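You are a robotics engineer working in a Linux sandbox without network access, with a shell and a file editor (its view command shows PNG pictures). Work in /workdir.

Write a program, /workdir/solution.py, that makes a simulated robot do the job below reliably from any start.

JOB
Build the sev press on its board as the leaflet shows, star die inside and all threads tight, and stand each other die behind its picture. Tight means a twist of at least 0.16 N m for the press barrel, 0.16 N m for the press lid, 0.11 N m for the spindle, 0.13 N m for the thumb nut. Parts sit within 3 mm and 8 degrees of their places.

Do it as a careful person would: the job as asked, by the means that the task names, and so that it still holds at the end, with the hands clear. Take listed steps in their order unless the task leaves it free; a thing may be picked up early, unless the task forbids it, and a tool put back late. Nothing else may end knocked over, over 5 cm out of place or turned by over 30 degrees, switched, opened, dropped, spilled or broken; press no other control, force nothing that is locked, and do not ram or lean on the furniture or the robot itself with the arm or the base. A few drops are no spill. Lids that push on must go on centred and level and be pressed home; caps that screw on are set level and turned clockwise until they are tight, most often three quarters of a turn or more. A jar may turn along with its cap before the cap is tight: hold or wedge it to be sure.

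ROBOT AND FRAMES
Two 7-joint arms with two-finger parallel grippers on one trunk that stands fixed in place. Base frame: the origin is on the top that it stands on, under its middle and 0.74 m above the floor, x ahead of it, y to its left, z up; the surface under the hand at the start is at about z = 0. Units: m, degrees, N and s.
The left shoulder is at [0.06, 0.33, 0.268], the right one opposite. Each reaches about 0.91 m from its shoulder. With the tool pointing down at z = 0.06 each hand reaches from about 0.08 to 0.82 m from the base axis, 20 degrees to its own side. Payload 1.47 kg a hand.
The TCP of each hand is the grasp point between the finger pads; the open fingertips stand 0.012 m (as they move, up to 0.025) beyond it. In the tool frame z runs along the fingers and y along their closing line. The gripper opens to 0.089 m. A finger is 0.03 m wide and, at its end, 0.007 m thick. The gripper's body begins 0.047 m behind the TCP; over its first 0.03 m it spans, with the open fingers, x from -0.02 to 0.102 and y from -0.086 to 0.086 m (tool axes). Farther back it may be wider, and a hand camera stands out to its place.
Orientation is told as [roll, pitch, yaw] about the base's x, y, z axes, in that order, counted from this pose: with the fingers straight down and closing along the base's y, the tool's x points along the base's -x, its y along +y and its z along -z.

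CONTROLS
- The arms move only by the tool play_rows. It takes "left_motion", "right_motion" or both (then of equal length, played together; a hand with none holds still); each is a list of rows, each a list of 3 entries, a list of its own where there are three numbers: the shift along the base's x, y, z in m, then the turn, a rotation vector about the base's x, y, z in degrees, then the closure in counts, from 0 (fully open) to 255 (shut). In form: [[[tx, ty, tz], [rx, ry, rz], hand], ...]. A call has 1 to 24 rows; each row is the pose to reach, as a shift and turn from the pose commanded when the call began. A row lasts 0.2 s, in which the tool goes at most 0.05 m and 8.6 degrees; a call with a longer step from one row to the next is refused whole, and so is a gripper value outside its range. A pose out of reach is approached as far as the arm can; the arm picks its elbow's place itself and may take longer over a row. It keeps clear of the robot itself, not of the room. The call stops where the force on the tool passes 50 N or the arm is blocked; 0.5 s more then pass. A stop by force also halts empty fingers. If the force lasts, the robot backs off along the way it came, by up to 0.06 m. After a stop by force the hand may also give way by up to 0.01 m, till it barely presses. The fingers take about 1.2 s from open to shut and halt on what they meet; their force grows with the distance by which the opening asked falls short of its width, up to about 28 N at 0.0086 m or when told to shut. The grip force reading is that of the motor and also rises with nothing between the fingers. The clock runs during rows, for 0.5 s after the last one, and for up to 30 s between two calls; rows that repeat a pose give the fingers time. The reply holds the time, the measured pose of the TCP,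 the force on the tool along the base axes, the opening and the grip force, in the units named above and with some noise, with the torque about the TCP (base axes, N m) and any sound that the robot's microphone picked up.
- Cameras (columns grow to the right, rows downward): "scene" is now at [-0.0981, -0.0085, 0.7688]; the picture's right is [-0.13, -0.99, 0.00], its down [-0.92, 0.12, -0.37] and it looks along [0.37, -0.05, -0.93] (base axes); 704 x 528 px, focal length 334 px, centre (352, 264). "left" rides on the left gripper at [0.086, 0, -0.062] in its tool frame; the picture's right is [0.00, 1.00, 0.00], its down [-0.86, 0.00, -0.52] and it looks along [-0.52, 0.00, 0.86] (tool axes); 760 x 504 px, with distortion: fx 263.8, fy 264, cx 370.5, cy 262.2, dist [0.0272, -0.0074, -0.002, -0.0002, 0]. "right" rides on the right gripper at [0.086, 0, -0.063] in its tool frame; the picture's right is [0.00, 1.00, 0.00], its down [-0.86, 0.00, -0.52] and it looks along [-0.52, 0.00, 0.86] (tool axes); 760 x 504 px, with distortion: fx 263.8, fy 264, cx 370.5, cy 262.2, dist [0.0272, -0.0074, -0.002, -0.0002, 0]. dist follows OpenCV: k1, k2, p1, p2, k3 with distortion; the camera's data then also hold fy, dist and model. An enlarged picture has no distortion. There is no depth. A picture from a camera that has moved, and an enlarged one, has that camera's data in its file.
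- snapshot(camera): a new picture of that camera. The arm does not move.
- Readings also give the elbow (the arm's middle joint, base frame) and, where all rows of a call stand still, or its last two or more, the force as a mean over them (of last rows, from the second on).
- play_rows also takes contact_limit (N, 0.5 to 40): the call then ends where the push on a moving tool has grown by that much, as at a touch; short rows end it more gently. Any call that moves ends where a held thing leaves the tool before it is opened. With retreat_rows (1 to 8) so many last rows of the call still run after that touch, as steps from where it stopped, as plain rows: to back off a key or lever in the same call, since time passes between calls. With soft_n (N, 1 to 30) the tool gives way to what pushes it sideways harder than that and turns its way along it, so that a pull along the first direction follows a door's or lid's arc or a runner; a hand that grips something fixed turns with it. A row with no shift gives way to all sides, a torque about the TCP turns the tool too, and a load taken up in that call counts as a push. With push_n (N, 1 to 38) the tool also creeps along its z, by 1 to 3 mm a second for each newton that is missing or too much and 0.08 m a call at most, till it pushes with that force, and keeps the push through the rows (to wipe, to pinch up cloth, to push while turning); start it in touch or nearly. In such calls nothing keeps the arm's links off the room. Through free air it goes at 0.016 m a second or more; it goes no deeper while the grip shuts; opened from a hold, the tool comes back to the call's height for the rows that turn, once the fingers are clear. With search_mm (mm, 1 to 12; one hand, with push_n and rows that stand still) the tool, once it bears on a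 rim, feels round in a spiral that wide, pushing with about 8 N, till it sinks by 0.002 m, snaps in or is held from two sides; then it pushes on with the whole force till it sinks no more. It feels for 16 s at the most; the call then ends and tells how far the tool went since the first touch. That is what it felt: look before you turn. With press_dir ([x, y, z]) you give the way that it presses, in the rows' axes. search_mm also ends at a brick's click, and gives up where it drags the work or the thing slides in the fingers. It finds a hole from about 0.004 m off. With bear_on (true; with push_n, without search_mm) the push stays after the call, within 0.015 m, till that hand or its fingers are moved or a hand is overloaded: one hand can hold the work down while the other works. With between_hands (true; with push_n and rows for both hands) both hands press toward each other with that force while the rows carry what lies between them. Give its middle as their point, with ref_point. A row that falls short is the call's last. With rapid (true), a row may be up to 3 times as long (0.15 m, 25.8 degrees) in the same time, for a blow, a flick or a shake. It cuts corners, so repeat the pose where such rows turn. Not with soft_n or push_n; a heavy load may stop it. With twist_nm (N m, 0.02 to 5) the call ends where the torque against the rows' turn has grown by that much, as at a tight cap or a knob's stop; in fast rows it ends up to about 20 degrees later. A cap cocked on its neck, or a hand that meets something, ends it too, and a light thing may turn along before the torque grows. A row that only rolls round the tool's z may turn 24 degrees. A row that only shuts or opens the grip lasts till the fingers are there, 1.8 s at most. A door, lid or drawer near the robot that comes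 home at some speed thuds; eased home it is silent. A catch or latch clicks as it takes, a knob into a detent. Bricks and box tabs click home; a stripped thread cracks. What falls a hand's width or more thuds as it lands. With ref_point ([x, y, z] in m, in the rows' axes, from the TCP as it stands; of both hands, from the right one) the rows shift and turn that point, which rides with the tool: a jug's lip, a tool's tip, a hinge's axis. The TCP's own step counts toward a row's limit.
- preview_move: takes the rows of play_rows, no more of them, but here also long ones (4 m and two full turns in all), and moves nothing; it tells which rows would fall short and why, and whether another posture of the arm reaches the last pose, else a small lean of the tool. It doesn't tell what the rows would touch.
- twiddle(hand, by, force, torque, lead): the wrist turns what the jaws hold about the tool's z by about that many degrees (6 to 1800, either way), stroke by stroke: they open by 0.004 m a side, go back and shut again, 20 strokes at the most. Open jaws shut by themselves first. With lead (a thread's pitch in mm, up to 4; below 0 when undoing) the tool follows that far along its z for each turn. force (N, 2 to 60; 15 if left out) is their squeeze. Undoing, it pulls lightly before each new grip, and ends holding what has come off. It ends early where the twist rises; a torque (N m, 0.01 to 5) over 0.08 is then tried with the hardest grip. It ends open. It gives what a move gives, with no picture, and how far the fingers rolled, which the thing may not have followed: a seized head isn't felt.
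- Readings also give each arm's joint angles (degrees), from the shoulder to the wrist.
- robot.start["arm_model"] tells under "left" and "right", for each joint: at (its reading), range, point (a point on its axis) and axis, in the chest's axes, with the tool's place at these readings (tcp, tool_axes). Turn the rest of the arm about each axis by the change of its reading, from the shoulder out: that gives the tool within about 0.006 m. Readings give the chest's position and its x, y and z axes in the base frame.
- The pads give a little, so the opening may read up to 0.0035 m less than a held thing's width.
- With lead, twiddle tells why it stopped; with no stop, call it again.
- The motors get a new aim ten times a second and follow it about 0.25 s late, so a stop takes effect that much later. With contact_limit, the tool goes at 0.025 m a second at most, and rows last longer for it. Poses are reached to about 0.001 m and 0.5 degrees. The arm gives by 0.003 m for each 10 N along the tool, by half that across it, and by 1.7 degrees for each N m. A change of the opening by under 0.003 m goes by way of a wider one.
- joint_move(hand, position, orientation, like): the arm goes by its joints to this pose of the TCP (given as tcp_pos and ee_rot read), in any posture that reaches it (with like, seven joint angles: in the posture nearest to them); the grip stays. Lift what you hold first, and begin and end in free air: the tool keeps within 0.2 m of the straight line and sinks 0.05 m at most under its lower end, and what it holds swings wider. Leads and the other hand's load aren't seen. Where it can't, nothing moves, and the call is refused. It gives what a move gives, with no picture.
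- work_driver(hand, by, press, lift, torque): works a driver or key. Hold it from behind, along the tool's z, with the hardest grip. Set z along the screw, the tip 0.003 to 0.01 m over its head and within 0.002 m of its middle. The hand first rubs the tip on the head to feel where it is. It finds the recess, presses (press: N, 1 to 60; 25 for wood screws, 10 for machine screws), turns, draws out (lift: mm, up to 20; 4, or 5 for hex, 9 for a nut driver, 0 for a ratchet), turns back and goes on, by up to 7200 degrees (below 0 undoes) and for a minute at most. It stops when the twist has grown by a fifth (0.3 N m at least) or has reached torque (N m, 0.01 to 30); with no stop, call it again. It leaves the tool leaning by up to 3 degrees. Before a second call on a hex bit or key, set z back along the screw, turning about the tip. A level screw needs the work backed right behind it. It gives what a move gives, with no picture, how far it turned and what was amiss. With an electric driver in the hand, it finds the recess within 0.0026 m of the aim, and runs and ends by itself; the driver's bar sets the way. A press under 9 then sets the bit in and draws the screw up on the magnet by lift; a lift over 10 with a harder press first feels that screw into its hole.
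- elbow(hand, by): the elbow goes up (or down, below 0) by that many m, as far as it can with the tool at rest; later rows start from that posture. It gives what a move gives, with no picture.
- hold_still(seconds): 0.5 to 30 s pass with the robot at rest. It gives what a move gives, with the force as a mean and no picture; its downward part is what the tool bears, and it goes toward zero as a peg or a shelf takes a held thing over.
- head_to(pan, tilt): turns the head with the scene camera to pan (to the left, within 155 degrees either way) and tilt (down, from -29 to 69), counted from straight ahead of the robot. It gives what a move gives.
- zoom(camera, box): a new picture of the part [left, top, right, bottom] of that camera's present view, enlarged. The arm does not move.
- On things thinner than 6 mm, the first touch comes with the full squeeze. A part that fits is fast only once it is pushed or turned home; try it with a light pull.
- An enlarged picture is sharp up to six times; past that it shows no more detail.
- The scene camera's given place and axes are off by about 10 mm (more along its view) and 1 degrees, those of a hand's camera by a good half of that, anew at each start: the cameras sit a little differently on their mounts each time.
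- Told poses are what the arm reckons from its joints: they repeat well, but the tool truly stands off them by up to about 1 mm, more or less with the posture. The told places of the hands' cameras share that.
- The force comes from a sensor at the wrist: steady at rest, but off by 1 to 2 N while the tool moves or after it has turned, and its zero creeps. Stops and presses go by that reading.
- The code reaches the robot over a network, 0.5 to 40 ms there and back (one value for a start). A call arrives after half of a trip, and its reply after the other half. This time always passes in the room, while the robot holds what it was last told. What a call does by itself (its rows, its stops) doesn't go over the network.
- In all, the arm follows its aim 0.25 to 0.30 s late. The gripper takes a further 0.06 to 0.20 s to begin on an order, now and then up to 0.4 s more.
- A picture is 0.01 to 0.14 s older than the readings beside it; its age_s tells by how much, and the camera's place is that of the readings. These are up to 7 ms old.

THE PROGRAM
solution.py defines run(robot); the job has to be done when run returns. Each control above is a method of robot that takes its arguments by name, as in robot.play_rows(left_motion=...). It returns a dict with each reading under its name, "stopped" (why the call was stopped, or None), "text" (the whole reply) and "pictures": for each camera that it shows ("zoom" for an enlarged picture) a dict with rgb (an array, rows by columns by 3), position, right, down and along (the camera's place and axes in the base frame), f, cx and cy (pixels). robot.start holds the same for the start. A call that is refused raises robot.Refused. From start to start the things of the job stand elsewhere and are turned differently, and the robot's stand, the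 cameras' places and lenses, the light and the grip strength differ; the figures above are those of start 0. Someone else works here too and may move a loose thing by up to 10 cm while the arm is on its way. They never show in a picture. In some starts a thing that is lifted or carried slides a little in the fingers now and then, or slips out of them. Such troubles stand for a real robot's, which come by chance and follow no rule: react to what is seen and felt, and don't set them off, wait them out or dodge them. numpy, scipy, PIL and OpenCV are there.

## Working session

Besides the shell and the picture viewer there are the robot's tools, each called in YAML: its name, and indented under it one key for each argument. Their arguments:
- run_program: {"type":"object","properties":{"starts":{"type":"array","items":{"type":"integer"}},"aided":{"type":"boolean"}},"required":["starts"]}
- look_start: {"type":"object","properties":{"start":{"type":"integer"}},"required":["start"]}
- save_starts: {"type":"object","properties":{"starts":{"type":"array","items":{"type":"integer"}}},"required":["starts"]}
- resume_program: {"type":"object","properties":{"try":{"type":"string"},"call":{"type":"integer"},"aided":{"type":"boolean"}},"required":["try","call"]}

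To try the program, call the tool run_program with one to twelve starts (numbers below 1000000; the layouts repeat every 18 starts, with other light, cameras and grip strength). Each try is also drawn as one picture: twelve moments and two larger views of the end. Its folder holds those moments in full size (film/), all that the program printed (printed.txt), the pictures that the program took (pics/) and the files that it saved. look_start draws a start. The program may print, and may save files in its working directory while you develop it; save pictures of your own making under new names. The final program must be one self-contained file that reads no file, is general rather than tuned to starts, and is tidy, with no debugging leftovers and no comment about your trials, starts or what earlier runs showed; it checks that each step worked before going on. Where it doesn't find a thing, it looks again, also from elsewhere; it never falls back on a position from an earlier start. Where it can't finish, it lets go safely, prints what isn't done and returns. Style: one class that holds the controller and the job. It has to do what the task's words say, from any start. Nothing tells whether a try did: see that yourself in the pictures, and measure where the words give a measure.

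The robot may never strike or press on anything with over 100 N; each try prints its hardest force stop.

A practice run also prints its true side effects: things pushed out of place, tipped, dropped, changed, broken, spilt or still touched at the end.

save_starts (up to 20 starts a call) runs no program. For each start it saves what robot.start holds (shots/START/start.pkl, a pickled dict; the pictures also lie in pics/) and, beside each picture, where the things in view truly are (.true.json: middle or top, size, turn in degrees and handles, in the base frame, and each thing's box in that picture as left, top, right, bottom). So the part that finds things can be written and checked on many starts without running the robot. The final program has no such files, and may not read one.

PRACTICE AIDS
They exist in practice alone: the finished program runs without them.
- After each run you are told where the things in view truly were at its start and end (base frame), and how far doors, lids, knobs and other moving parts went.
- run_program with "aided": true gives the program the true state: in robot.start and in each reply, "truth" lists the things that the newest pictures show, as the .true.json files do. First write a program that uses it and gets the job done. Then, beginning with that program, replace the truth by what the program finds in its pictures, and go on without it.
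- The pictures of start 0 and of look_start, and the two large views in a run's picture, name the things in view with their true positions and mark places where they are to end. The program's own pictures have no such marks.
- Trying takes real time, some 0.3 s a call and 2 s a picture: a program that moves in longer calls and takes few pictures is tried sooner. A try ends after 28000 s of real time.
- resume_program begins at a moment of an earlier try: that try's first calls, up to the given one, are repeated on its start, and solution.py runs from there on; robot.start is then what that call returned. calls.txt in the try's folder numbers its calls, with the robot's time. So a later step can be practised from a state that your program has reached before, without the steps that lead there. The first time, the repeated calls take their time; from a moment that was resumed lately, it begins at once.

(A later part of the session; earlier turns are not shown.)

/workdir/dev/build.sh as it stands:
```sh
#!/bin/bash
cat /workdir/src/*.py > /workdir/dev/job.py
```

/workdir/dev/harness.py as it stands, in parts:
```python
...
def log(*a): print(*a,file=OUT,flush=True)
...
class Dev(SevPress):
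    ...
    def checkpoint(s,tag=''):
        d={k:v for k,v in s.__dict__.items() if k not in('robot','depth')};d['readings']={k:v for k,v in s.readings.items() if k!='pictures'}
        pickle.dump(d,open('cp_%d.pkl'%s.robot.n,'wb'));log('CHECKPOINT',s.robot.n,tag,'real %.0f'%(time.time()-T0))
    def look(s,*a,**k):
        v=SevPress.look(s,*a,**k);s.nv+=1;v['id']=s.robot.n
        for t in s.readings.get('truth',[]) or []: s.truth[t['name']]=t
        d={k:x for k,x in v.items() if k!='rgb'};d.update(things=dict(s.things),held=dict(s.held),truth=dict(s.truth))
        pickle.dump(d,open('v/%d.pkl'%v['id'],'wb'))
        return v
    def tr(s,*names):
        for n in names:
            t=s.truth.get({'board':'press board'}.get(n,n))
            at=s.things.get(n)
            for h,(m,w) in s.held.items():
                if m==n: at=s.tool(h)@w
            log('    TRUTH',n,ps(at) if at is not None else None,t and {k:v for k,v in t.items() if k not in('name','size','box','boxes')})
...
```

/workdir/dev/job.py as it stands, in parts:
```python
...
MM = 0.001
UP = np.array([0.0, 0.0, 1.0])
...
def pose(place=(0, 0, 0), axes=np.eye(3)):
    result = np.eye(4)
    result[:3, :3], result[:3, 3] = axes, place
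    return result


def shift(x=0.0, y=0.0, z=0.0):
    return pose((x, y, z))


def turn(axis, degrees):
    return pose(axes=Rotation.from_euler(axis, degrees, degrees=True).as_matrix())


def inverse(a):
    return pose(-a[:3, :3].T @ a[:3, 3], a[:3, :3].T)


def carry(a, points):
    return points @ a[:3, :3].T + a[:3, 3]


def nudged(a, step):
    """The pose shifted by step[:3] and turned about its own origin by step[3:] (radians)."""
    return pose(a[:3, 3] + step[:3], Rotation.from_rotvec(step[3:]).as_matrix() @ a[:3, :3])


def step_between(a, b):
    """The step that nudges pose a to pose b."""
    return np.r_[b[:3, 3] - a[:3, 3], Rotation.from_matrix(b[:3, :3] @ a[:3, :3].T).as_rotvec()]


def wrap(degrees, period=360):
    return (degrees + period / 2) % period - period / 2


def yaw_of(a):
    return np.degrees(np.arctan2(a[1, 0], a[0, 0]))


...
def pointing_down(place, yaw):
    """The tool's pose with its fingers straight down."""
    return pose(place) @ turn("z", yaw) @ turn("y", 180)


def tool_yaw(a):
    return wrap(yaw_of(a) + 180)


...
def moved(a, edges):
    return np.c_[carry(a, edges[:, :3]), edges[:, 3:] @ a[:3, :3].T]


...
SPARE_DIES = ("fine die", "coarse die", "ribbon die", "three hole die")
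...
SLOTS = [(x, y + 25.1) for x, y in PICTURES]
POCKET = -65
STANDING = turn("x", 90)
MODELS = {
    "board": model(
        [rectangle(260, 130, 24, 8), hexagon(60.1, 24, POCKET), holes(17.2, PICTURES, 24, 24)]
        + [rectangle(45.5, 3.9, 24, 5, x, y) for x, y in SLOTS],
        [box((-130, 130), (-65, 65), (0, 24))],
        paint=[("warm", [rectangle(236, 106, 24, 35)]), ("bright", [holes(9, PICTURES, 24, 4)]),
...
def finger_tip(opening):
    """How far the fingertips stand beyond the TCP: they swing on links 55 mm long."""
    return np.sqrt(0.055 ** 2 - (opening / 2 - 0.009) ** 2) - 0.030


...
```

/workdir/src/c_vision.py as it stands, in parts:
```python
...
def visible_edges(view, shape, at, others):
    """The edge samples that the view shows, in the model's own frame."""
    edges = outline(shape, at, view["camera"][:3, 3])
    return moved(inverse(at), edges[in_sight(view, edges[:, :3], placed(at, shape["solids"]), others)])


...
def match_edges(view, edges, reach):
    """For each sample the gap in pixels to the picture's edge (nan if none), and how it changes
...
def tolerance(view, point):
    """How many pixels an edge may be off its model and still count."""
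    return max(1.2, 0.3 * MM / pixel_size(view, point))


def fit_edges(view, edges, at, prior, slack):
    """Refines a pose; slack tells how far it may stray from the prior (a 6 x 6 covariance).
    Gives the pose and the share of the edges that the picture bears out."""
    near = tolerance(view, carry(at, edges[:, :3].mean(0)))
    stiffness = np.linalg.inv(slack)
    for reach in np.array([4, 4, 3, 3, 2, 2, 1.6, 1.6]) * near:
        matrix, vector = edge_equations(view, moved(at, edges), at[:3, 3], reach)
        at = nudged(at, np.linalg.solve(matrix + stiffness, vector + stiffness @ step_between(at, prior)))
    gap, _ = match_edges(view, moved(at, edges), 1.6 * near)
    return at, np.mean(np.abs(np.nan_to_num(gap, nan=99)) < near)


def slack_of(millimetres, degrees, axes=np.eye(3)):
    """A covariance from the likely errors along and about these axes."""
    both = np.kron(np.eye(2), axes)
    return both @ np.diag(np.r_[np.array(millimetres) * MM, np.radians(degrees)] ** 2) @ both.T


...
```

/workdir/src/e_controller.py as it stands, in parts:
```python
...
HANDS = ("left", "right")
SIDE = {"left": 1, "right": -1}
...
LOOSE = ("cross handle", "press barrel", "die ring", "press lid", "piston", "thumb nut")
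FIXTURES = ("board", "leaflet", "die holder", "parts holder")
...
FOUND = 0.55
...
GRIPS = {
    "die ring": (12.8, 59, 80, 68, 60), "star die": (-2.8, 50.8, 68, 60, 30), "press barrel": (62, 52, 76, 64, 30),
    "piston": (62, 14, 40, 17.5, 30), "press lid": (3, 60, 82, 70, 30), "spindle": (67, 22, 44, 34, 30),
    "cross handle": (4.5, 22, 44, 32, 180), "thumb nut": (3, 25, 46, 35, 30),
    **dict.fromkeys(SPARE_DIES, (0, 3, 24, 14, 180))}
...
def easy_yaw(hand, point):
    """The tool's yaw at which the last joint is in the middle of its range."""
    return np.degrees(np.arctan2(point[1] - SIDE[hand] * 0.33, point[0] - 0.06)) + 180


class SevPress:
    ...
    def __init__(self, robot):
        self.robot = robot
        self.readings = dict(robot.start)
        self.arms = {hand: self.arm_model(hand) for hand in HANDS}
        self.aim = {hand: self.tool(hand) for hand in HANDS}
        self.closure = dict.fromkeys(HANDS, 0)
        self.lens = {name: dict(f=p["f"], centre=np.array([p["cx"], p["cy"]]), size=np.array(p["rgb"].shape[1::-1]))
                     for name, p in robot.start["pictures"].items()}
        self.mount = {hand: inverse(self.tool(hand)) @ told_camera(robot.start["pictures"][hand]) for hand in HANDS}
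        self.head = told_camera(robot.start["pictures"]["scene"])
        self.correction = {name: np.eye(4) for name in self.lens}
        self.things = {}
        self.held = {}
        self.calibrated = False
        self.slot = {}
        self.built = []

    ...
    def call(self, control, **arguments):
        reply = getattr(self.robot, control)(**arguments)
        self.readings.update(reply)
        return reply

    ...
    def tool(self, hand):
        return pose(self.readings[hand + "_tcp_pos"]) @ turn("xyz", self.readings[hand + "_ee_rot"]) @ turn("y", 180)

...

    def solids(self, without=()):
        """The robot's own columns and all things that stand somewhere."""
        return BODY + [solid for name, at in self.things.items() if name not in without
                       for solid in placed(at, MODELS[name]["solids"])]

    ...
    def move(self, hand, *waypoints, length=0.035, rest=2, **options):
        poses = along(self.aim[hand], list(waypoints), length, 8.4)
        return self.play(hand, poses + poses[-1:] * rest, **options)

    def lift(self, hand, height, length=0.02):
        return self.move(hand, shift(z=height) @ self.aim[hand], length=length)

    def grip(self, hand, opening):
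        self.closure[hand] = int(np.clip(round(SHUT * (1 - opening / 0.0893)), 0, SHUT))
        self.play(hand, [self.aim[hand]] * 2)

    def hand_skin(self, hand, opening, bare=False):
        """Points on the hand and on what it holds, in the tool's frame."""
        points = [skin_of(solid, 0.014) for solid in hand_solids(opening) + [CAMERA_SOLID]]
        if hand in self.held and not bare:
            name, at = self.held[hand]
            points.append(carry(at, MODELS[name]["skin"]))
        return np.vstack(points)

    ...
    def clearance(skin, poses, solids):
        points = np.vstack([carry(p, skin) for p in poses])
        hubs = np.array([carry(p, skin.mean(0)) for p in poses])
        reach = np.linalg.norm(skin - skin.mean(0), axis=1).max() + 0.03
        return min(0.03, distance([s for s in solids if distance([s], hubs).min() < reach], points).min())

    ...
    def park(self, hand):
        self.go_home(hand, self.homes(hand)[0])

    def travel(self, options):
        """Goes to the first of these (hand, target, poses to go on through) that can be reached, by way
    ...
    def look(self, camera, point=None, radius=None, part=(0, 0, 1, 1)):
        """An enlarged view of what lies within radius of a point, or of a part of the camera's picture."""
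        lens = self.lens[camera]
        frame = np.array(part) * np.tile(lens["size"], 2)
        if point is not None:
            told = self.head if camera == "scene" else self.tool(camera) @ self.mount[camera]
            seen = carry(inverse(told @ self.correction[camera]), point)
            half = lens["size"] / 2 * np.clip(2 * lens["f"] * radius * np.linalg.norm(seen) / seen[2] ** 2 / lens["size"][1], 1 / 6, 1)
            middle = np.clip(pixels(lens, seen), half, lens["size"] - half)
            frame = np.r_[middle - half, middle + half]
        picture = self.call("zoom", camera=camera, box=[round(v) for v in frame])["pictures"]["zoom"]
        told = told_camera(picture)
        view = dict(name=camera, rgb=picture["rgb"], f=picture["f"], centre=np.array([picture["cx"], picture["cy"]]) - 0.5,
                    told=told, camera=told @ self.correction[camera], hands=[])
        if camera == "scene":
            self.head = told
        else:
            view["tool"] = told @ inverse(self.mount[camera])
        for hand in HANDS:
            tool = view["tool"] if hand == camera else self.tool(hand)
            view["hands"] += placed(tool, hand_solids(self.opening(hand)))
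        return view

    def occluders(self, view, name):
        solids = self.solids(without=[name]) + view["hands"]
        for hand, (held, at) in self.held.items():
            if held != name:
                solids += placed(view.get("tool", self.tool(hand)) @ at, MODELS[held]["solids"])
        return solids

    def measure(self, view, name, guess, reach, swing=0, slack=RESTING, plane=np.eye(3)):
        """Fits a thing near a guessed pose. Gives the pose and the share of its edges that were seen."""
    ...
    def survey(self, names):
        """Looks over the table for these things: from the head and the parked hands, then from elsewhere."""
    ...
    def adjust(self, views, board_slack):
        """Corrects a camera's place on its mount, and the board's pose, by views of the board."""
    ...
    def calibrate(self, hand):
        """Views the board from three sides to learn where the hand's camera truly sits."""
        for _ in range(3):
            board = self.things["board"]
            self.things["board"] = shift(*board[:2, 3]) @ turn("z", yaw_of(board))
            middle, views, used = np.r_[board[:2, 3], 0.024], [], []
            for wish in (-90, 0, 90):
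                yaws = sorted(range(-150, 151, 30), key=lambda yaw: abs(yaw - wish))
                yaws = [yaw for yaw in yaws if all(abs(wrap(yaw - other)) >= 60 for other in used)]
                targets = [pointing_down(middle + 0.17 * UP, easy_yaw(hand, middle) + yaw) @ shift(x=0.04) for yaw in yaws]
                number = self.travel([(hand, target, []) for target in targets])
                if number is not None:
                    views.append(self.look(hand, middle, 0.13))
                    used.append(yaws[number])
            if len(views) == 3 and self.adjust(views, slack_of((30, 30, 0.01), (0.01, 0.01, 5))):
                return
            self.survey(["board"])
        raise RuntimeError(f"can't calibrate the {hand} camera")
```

```bash
cd /workdir; cat runs/012*/out.txt | sed 's/ q\[[^]]*\]//; s/TRUTH \([a-z ]*\) ([^)]*)/\1/; s/.foot_top_z.://' | cut -c1-170
```

```text
  #119 t243.3 play_ l10  p[353.2, -61.4, 110.8] r[-0.3, 0.1, -129.6] F[0.1, 0.0, -0.1] Tz0.0 w65.5/0.1
  #120 t244.9 play_ l2  p[353.2, -61.5, 110.8] r[-0.3, 0.1, -129.8] F[0.13, 0.14, 0.0] Tz-0.01 w52.0/26.2
  #121 t247.5 play_ l8 {'push_n': 8, 'twist_nm': 0.1} p[352.8, -61.8, 109.2] r[0.1, -0.3, 70.0] F[0.6, 1.1, 0.7] Tz0.01 w52.0/25.9 stopped in row 8 (left hand): the torqu
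    press barrel {'centre': [0.353, -0.062, 0.07], 'yaw': -133.0, 'tilt': 0,  [0.022, 0.117]}
    board {'centre': [0.349, -0.127, 0.012], 'yaw': -94.0, 'tilt': 0,  [0.0, 0.024]}
  #123 t248.7 play_ l3 {'push_n': 8} p[352.9, -61.9, 109.2] r[0.2, -0.3, 67.4] F[-2.77, 3.87, 9.91] Tz0.14 w52.0/25.9
  #124 t249.8 play_ l3 {'push_n': 8} p[352.9, -61.9, 109.2] r[0.2, -0.3, 64.3] F[-2.05, 3.7, 8.38] Tz0.15 w52.0/25.7
  #125 t251.0 play_ l3 {'push_n': 8} p[352.9, -61.9, 109.2] r[0.3, -0.3, 61.3] F[-1.89, 3.49, 7.78] Tz0.2 w52.0/25.9
    press barrel {'centre': [0.353, -0.062, 0.07], 'yaw': -142.0, 'tilt': 0,  [0.022, 0.118]}
    board {'centre': [0.349, -0.127, 0.012], 'yaw': -94.0, 'tilt': 0,  [0.0, 0.024]}
  #127 t252.2 play_ l3 {'push_n': 8} p[353.0, -61.9, 109.2] r[0.3, -0.2, 58.7] F[-2.29, 3.33, 7.87] Tz0.23 w52.0/26.2
  #128 t253.3 play_ l3 {'push_n': 8} p[352.9, -62.0, 109.0] r[0.4, -0.2, 55.8] F[-2.08, 3.0, 7.56] Tz0.26 w52.0/26.0
  #129 t254.5 play_ l3 {'push_n': 8} p[352.9, -62.0, 108.9] r[0.4, -0.2, 52.6] F[-1.44, 3.39, 7.63] Tz0.29 w52.0/25.6
    press barrel {'centre': [0.353, -0.062, 0.07], 'yaw': -150.0, 'tilt': 0,  [0.022, 0.117]}
    board {'centre': [0.349, -0.127, 0.012], 'yaw': -94.0, 'tilt': 0,  [0.0, 0.024]}
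  #131 t255.7 play_ l3 {'push_n': 8} p[352.3, -62.1, 108.2] r[0.5, -0.1, 49.6] F[-1.39, 2.52, 6.42] Tz0.27 w52.0/26.1
  #132 t256.8 play_ l3 {'push_n': 8} p[352.6, -62.2, 107.5] r[0.4, -0.1, 46.2] F[-2.09, 3.08, 7.42] Tz0.16 w51.6/25.1
  #133 t258.0 play_ l3 {'push_n': 8} p[352.4, -62.2, 106.9] r[0.5, -0.1, 43.2] F[-0.87, 2.83, 7.08] Tz0.05 w51.2/24.9
    press barrel {'centre': [0.353, -0.062, 0.07], 'yaw': -150.0, 'tilt': 0,  [0.022, 0.117]}
    board {'centre': [0.349, -0.127, 0.012], 'yaw': -94.0, 'tilt': 0,  [0.0, 0.024]}
  #135 t259.2 play_ l3 {'push_n': 8} p[352.3, -62.4, 106.4] r[0.6, 0.0, 40.8] F[-2.9, 3.32, 7.54] Tz0.26 w50.8/23.3
  #136 t260.3 play_ l3 {'push_n': 8} p[352.5, -62.2, 106.1] r[0.4, 0.1, 37.7] F[-3.15, 3.59, 8.06] Tz0.31 w51.2/23.7
  #137 t261.4 play_ l3 {'push_n': 8} p[352.5, -62.2, 106.1] r[0.4, 0.1, 34.9] F[-1.6, 3.94, 7.86] Tz0.31 w51.2/23.7
    press barrel {'centre': [0.354, -0.062, 0.07], 'yaw': -156.0, 'tilt': 0,  [0.022, 0.117]}
    board {'centre': [0.349, -0.127, 0.012], 'yaw': -94.0, 'tilt': 0,  [0.0, 0.024]}
  #139 t262.6 play_ l3 {'push_n': 8} p[352.2, -61.9, 105.1] r[0.3, 0.1, 31.9] F[-1.68, 3.43, 6.87] Tz0.45 w51.6/24.9
    press barrel {'centre': [0.354, -0.062, 0.07], 'yaw': -156.0, 'tilt': 0,  [0.022, 0.117]}
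    board {'centre': [0.349, -0.127, 0.012], 'yaw': -94.0, 'tilt': 0,  [0.0, 0.024]}
  #141 t264.5 play_ l2  p[352.1, -61.8, 105.0] r[0.2, 0.1, 32.0] F[1.51, 0.91, 0.43] Tz0.01 w59.2/0.1
  #142 t266.3 play_ l2  p[352.1, -61.7, 105.1] r[0.3, 0.1, 32.0] F[1.56, 0.75, 0.39] Tz0.01 w51.6/26.0
  #143 t267.5 play_ l3  p[352.2, -62.1, 105.1] r[0.3, 0.2, 32.9] F[-1.51, 2.44, 5.71] Tz-0.02 w51.6/26.0
  #144 t268.6 play_ l3  p[352.4, -62.1, 105.0] r[0.0, -0.2, 34.9] F[1.08, 0.38, 4.51] Tz-0.04 w51.6/25.5
  #145 t269.8 play_ l3  p[352.5, -62.0, 104.9] r[0.0, -0.2, 36.7] F[0.95, 0.45, 3.85] Tz-0.1 w51.2/25.3
  #146 t270.9 play_ l3  p[353.0, -61.8, 105.1] r[0.1, -0.2, 38.8] F[-0.13, 2.77, 5.14] Tz-0.12 w51.2/24.2
  #147 t272.1 play_ l3  p[352.9, -61.5, 105.0] r[0.3, -0.2, 40.4] F[-0.33, 3.25, 5.42] Tz-0.26 w50.8/24.7
  #148 t273.2 play_ l3  p[353.0, -61.5, 105.0] r[0.3, -0.2, 42.4] F[-0.02, 2.84, 5.39] Tz-0.29 w50.8/24.3
  #149 t274.4 play_ l3  p[353.0, -61.5, 105.0] r[0.3, -0.2, 44.6] F[-0.27, 2.5, 5.37] Tz-0.29 w50.8/24.8
  #150 t275.5 play_ l3  p[353.0, -61.5, 105.0] r[0.3, -0.2, 46.5] F[-0.32, 2.2, 5.28] Tz-0.29 w50.8/24.9
    press barrel {'centre': [0.353, -0.062, 0.07], 'yaw': -145.0, 'tilt': 0,  [0.022, 0.117]}
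    board {'centre': [0.349, -0.127, 0.012], 'yaw': -94.0, 'tilt': 0,  [0.0, 0.024]}
real 120
```

```bash
cd /workdir; python - <<'E'
s=open('src/e_controller.py').read()
s=s.replace('''        self.readings = dict(robot.start)
''','''        self.readings = dict(robot.start)
        self.bias = {hand: np.zeros(3) for hand in HANDS}
''')
s=s.replace('''        return pose(self.readings[hand + "_tcp_pos"]) @ turn("xyz", self.readings[hand + "_ee_rot"]) @ turn("y", 180)''',
'''        """The tool's pose, less the small offset between its reading and the told places of its camera."""
        place = self.readings[hand + "_tcp_pos"] + self.bias[hand]
        return pose(place) @ turn("xyz", self.readings[hand + "_ee_rot"]) @ turn("y", 180)''')
s=s.replace('''            view["tool"] = told @ inverse(self.mount[camera])
''','''            view["tool"], view["read"] = told @ inverse(self.mount[camera]), self.tool(camera)
            if self.calibrated:
                self.bias[camera] += 0.3 * (view["tool"] - view["read"])[:3, 3]
''')
s=s.replace('''            if len(views) == 3 and self.adjust(views, slack_of((30, 30, 0.01), (0.01, 0.01, 5))):
                return
''','''            if len(views) == 3 and self.adjust(views, slack_of((30, 30, 0.01), (0.01, 0.01, 5))):
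                rows = np.vstack([np.c_[view["read"][:3, :3], np.eye(3, 2)] for view in views])
                gaps = np.concatenate([(view["told"] - view["read"])[:3, 3] for view in views])
                offsets = np.linalg.lstsq(rows, gaps, rcond=None)[0]
                axes = Rotation.from_matrix([(inverse(view["read"]) @ view["told"])[:3, :3] for view in views]).mean()
                self.mount[hand] = pose(offsets[:3], axes.as_matrix())
                self.bias[hand][:2] += offsets[3:]
                return
''')
s=s.replace('''        self.slot = {}
''','''        self.carrier = {}
''')
s=s.replace('"die ring": (12.8,','"die ring": (8.8,')
s=s.replace('''    def solids(self, without=()):''','''    def place(self, name, at):
        """Notes a thing's new pose; what it carries goes with it."""
        for rider in [rider for rider, carrier in self.carrier.items() if carrier == name]:
            self.place(rider, at @ inverse(self.things[name]) @ self.things[rider])
        self.things[name] = at

    def solids(self, without=()):''')
s=s.replace('''    def lift(self''','''    def steer(self, hand, target, length=0.005, **options):
        """Moves on to a target, making up for how far the arm now lags behind its aim."""
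        return self.move(hand, nudged(target, step_between(self.tool(hand), self.aim[hand])), length=length, rest=3, **options)

    def lift(self''')
open('src/e_controller.py','w').write(s)
s=open('src/c_vision.py').read()
s=s.replace('''    gap, _ = match_edges(view, moved(at, edges), 1.6 * near)
    return at, np.mean(np.abs(np.nan_to_num(gap, nan=99)) < near)
''','''    return at, agreement(view, moved(at, edges))
''')
s=s.replace('''def fit_edges(''','''def agreement(view, edges):
    """The share of these edges that the picture bears out."""
    if not len(edges):
        return 0.0
    near = tolerance(view, edges[:, :3].mean(0))
    return np.mean(np.abs(np.nan_to_num(match_edges(view, edges, 1.6 * near)[0], nan=99)) < near)


def fit_edges(''')
s=s.replace("Gives the pose and the share of the edges that the picture bears out.","Gives the pose and its agreement with the picture.")
open('src/c_vision.py','w').write(s)
E
cat > src/f_job.py <<'E'

    def prepare(self):
        self.call("head_to", pan=0, tilt=62)
        self.head = self.look("scene")["told"]
        self.survey(["board", "leaflet"])
        for hand in HANDS:
            self.calibrate(hand)
        self.park("right")
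        self.adjust([self.look("scene", self.things["board"][:3, 3], 0.14)], slack_of([0.1] * 3, [0.02] * 3))
        self.calibrated = True
        self.survey(FIXTURES[1:] + LOOSE)
        for name, at in (("star die", shift(y=-0.04, z=0.0255)), ("spindle", shift(y=0.04, z=0.012))):
            self.things[name], self.carrier[name] = self.things["parts holder"] @ at, "parts holder"

    # ---- taking

    def look_at(self, hand, name, at, margin=0.012):
        return self.look(hand, carry(at, MODELS[name]["middle"]), MODELS[name]["radius"] + margin)

    def locate(self, hand, name, reach):
        """Measures a thing that stands, with a hand's camera. Tells whether it was there."""
        guess = self.things[name]
        at, share = self.measure(self.look_at(hand, name, guess, reach + 0.004), name, guess, reach, 6 if MODELS[name]["period"] else 0)
        if share > FOUND:
            self.place(name, at)
        return share > FOUND

    @staticmethod
    def grasps(name, at):
        tips, width, _, _, step = GRIPS[name]
        place = at[:3, 3] + (tips * MM + finger_tip(width * MM)) * UP
        return [pointing_down(place, yaw_of(at) + yaw) for yaw in range(0, 360, step)]

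    def ranked(self, name, choices, opening, wish=0):
        """The (hand, pose) choices at which the hand has room, the easiest first."""
        costs, solids = [], self.solids(without=[name, "board", "die holder", "parts holder", *self.built])
        for hand, tool in choices:
            room = self.clearance(self.hand_skin(hand, opening, bare=True), [tool, shift(z=0.03) @ tool], solids)
            reach = np.hypot(tool[0, 3] - 0.06, tool[1, 3] - SIDE[hand] * 0.33)
            off = abs(wrap(tool_yaw(tool) - easy_yaw(hand, tool[:3, 3]) - wish))
            if room > 0.003:
                costs.append((off / 90 + 8 * abs(reach - 0.4) + 150 * max(0, 0.018 - room), hand, tool))
        return [choice[1:] for choice in sorted(costs, key=lambda choice: choice[0])]

    def take(self, name, hands=HANDS):
        tips, width, opening, _, _ = GRIPS[name]
        top = (carry(self.things[name], MODELS[name]["skin"])[:, 2].max() - self.things[name][2, 3]) - tips * MM
        choices = self.ranked(name, itertools.product(hands, self.grasps(name, self.things[name])), opening * MM)
        number = self.travel([(hand, shift(z=max(top + 0.03, 0.14 - tool[2, 3])) @ tool, [tool]) for hand, tool in choices])
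        hand, tool = choices[number]
        self.grip(hand, opening * MM)
        marker = "die holder" if name in SPARE_DIES else name

        def nearest():
            if not MODELS[name]["period"] and name not in SPARE_DIES:
                return pose(self.grasps(name, self.things[name])[0][:3, 3], tool[:3, :3])
            return min(self.grasps(name, self.things[name]), key=lambda p: abs(wrap(yaw_of(p) - yaw_of(tool))))

        self.locate(hand, marker, 0.012)
        self.move(hand, shift(z=top + 0.008) @ nearest(), length=0.02, rest=3)
        self.locate(hand, marker, 0.004)
        self.steer(hand, shift(z=top + 0.003) @ nearest())
        self.steer(hand, nearest(), contact_limit=6)
        self.grip(hand, 0)
        view = self.look_at(hand, name, self.things[name])
        at, share = self.measure(view, name, self.things[name], 0.002, 0, slack_of((0.2 if name in SPARE_DIES else 2, 2, 0.2), (0.2, 0.2, 2), view["tool"][:3, :3]))
        self.held[hand] = name, inverse(view["tool"]) @ at
        del self.things[name]
        self.carrier.pop(name, None)
        self.lift(hand, 0.045 if name == "spindle" else 0.03, length=0.01)
        self.check_hold(hand)
        return hand

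    def check_hold(self, hand):
        name, within = self.held[hand]
        view = self.look_at(hand, name, self.tool(hand) @ within)
        axes, guess = view["tool"][:3, :3], view["tool"] @ within
        before = agreement(view, moved(guess, visible_edges(view, MODELS[name], guess, self.occluders(view, name))))
        at, share = self.measure(view, name, guess, 0.008, 3, slack_of((2, 0.5, 2), (0.4, 2, 0.5), axes), axes[:, [2, 0, 1]])
        if share > before + 0.1:
            self.held[hand] = name, inverse(view["tool"]) @ at
        return [before, share, np.round(step_between(within, inverse(view["tool"]) @ at) * [1000, 1000, 1000, 57, 57, 57], 1)]

    # ---- putting

    def bring(self, hand, mate, seat, entry, wish=0):
        """Carries what the hand holds over its seat, which is told in its mate's frame. Gives the seat as it is turned."""
        name, within = self.held[hand]
        seats = [pose(seat[:3, 3]) @ turn("z", yaw) @ pose(axes=seat[:3, :3]) for yaw in range(0, 360, GRIPS[name][4])]
        choices = self.ranked(name, [(hand, self.things[mate] @ seat @ inverse(within)) for seat in seats], GRIPS[name][3] * MM, wish)
        number = self.travel([(hand, shift(z=entry + 0.025) @ tool, [tool]) for hand, tool in choices])
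        seat = inverse(self.things[mate]) @ choices[number][1] @ within
        for height, reach in ((0.012, 0.006), (0.003, 0.002)):
            self.check_hold(hand)
            if height > 0.01 or mate == "board":
                self.locate(hand, "board", reach)
            if mate != "board":
                self.locate(hand, mate, 0.002)
            self.steer(hand, shift(z=entry + height) @ self.things[mate] @ seat @ inverse(self.held[hand][1]))
        return self.things[mate] @ seat

    def lower(self, hand, seat, limit=4):
        self.steer(hand, seat @ inverse(self.held[hand][1]), length=0.002, contact_limit=limit)
        self.check_hold(hand)
        return (self.tool(hand) @ self.held[hand][1] - seat)[2, 3]

    def let_go(self, hand, at):
        name, _ = self.held.pop(hand)
        self.things[name], self.carrier[name] = at, "board"
        self.built.append(name)
        self.grip(hand, GRIPS[name][3] * MM)
        self.lift(hand, 0.05, length=0.01)
E
bash dev/build.sh
cat > solution.py <<'E'
import sys; sys.path.insert(0,'/workdir/dev')
from harness import *
@guarded
def run(robot):
    s=Dev(robot); s.prepare(); s.checkpoint('prepared'); log(s.bias,[m[:3,3] for m in s.mount.values()])
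    H=s.things['die holder']
    if np.linalg.norm(carry(H,np.array([0,.09,0]))[:2]-s.truth['ribbon die']['centre'][:2])>0.03: H=s.things['die holder']=H@turn('z',180)
    for n,y in zip(('coarse die','three hole die','fine die','ribbon die'),(-90,-30,30,90)):
        s.things[n]=H@shift(0,y*MM,0.0294)@STANDING; s.carrier[n]='die holder'
    for n,(x,y) in list(zip(SPARE_DIES,SLOTS))[:2]:
        h=s.take(n,['right']); s.tr(n)
        seat=s.bring(h,'board',shift(x*MM,y*MM,0.0353)@STANDING,0.0145); log('left',s.lower(h,shift(z=-0.0005)@seat,3)); s.let_go(h,seat); s.locate(h,'board',0.003); s.tr(n,'board'); s.checkpoint(n)
    h=s.take('die ring',['left']); s.tr('die ring')
    seat=s.bring(h,'board',shift(POCKET*MM,0,0.016),0.008); log('left',s.lower(h,seat)); s.let_go(h,seat); s.locate(h,'die ring',0.003); s.tr('die ring','board'); s.checkpoint('ring in')
    h=s.take('star die',['right']); s.tr('star die')
    seat=s.bring(h,'die ring',shift(z=0.0045),0.016); s.let_go(h,seat); s.locate(h,'star die',0.003); s.tr('star die','die ring'); s.checkpoint('star in')
    h=s.take('press barrel',['left']); s.tr('press barrel')
    seat=s.bring(h,'die ring',shift(z=0.006),0.014,60); log('left',s.lower(h,seat)); s.checkpoint('barrel touch')
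    s.call('twiddle',hand=h,by=1400,lead=2,torque=0.22,force=25); s.aim[h]=s.tool(h); s.let_go(h,seat); s.locate(h,'press barrel',0.003); s.tr('press barrel','board'); s.checkpoint('barrel in')
    h=s.take('piston',['left']); s.tr('piston')
    seat=s.bring(h,'press barrel',np.eye(4),0.095); log('left',s.lower(h,shift(z=0.018)@seat)); s.let_go(h,seat); s.locate(h,'piston',0.003); s.tr('piston','press barrel'); s.checkpoint('piston in')
    h=s.take('press lid',['left']); s.tr('press lid')
    seat=s.bring(h,'press barrel',shift(z=0.083),0.012,60); log('left',s.lower(h,seat)); s.tr('press lid'); s.checkpoint('lid touch')
    s.call('twiddle',hand=h,by=1400,lead=2,torque=0.22,force=25); s.aim[h]=s.tool(h); s.look(h); s.tr('press lid','board'); s.checkpoint('lid screwed')
E
```

```text
(no output)
```

run_program:
  starts: [3,15]
  aided: true

```text
start 3: the program ran to its end; ended at 109 s after 68 calls; force stops 0; side effects: none; picture: runs/013_start3/film.png
truly, at the start (base frame, m): press board middle [0.35, -0.127, 0.012], turned -94.0 degrees; die ring middle [0.484, 0.241, 0.01], turned 98.0 degrees; fine die middle [0.302, -0.323, 0.029], turned -85.0 degrees; coarse die middle [0.183, -0.333, 0.029], turned -85.0 degrees; ribbon die middle [0.362, -0.318, 0.029], turned -85.0 degrees; three hole die middle [0.242, -0.328, 0.029], turned -85.0 degrees; piston middle [0.232, -0.103, 0.037], turned 9.0 degrees; cross handle middle [0.356, 0.159, 0.008], turned -88.0 degrees; press barrel middle [0.133, 0.091, 0.048], turned 77.0 degrees; press lid middle [0.225, 0.246, 0.014], turned 118.0 degrees; thumb nut middle [0.253, 0.107, 0.01], turned -166.0 degrees; sev press leaflet middle [0.551, -0.12, 0.133], turned -94.0 degrees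; parts holder middle [0.218, -0.468, 0.02], turned -82.0 degrees; die holder middle [0.272, -0.326, 0.009], turned -85.0 degrees
truly, at the end (base frame, m): press board middle [0.35, -0.127, 0.012], turned -94.0 degrees; die ring middle [0.484, 0.241, 0.01], turned 98.0 degrees; fine die middle [0.388, -0.154, 0.035], turned 86.0 degrees; coarse die middle [0.183, -0.334, 0.03], turned -85.0 degrees; ribbon die middle [0.362, -0.318, 0.03], turned -85.0 degrees; three hole die middle [0.243, -0.328, 0.029], turned -85.0 degrees; star die middle [0.179, -0.473, 0.026], turned -82.0 degrees; piston middle [0.232, -0.103, 0.037], turned 9.0 degrees; cross handle middle [0.356, 0.159, 0.008], turned -88.0 degrees; press barrel middle [0.133, 0.091, 0.048], turned 77.0 degrees; press lid middle [0.225, 0.246, 0.014], turned 118.0 degrees; spindle middle [0.258, -0.463, 0.062], turned -82.0 degrees; thumb nut middle [0.253, 0.107, 0.01], turned -166.0 degrees; sev press leaflet middle [0.551, -0.12, 0.133], turned -94.0 degrees; die holder middle [0.272, -0.326, 0.009], turned -85.0 degrees; parts holder middle [0.218, -0.468, 0.02], turned -82.0 degrees
Traceback (most recent call last):
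  File "/workdir/dev/harness.py", line 86, in g
    try: f(robot)
         ~^^^^^^^
  File "solution.py", line 11, in run
    h=s.take(n,['right']); s.tr(n)
  File "/workdir/dev/harness.py", line 70, in g
    try: r=f(s,*a,**k)
           ~^^^^^^^^^^
  File "/workdir/dev/job.py", line 983, in take
    hand, tool = choices[number]
                 ~~~~~~~^^^^^^^^
TypeError: list indices must be integers or slices, not NoneType

start 15: the program ran to its end; ended at 568 s after 319 calls; force stops 0; side effects: none; picture: runs/013_start15/film.png
truly, at the start (base frame, m): press board middle [0.328, 0.104, 0.012], turned -91.0 degrees; die ring middle [0.367, 0.528, 0.01], turned -133.0 degrees; fine die middle [0.32, -0.097, 0.029], turned -75.0 degrees; coarse die middle [0.204, -0.128, 0.029], turned -75.0 degrees; ribbon die middle [0.378, -0.082, 0.029], turned -75.0 degrees; three hole die middle [0.262, -0.113, 0.029], turned -75.0 degrees; star die middle [0.334, -0.281, 0.026], turned -86.0 degrees; piston middle [0.454, 0.213, 0.037], turned -16.0 degrees; cross handle middle [0.495, 0.436, 0.008], turned -169.0 degrees; press barrel middle [0.266, 0.323, 0.048], turned 93.0 degrees; press lid middle [0.388, 0.308, 0.014], turned -172.0 degrees; spindle middle [0.414, -0.276, 0.062], turned -86.0 degrees; thumb nut middle [0.181, 0.173, 0.01], turned 11.0 degrees; die holder middle [0.291, -0.105, 0.009], turned -75.0 degrees; parts holder middle [0.374, -0.278, 0.02], turned -86.0 degrees; sev press leaflet middle [0.653, 0.112, 0.133], turned -85.0 degrees
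truly, at the end (base frame, m): press board middle [0.327, 0.105, 0.012], turned -93.0 degrees; die ring middle [0.33, 0.17, 0.026], turned 149.0 degrees; fine die middle [0.367, 0.078, 0.036], turned -93.0 degrees; coarse die middle [0.363, 0.011, 0.035], turned -93.0 degrees; ribbon die middle [0.378, -0.082, 0.03], turned -75.0 degrees; three hole die middle [0.262, -0.113, 0.029], turned -75.0 degrees; piston middle [0.33, 0.17, 0.059], turned -41.0 degrees; cross handle middle [0.495, 0.436, 0.008], turned -169.0 degrees; press barrel middle [0.33, 0.17, 0.07], turned 135.0 degrees; press lid middle [0.33, 0.17, 0.119], turned -142.0 degrees; spindle middle [0.414, -0.276, 0.062], turned -86.0 degrees; thumb nut middle [0.181, 0.173, 0.01], turned 11.0 degrees; die holder middle [0.291, -0.105, 0.009], turned -75.0 degrees; sev press leaflet middle [0.653, 0.112, 0.133], turned -85.0 degrees; parts holder middle [0.374, -0.278, 0.02], turned -86.0 degrees
```

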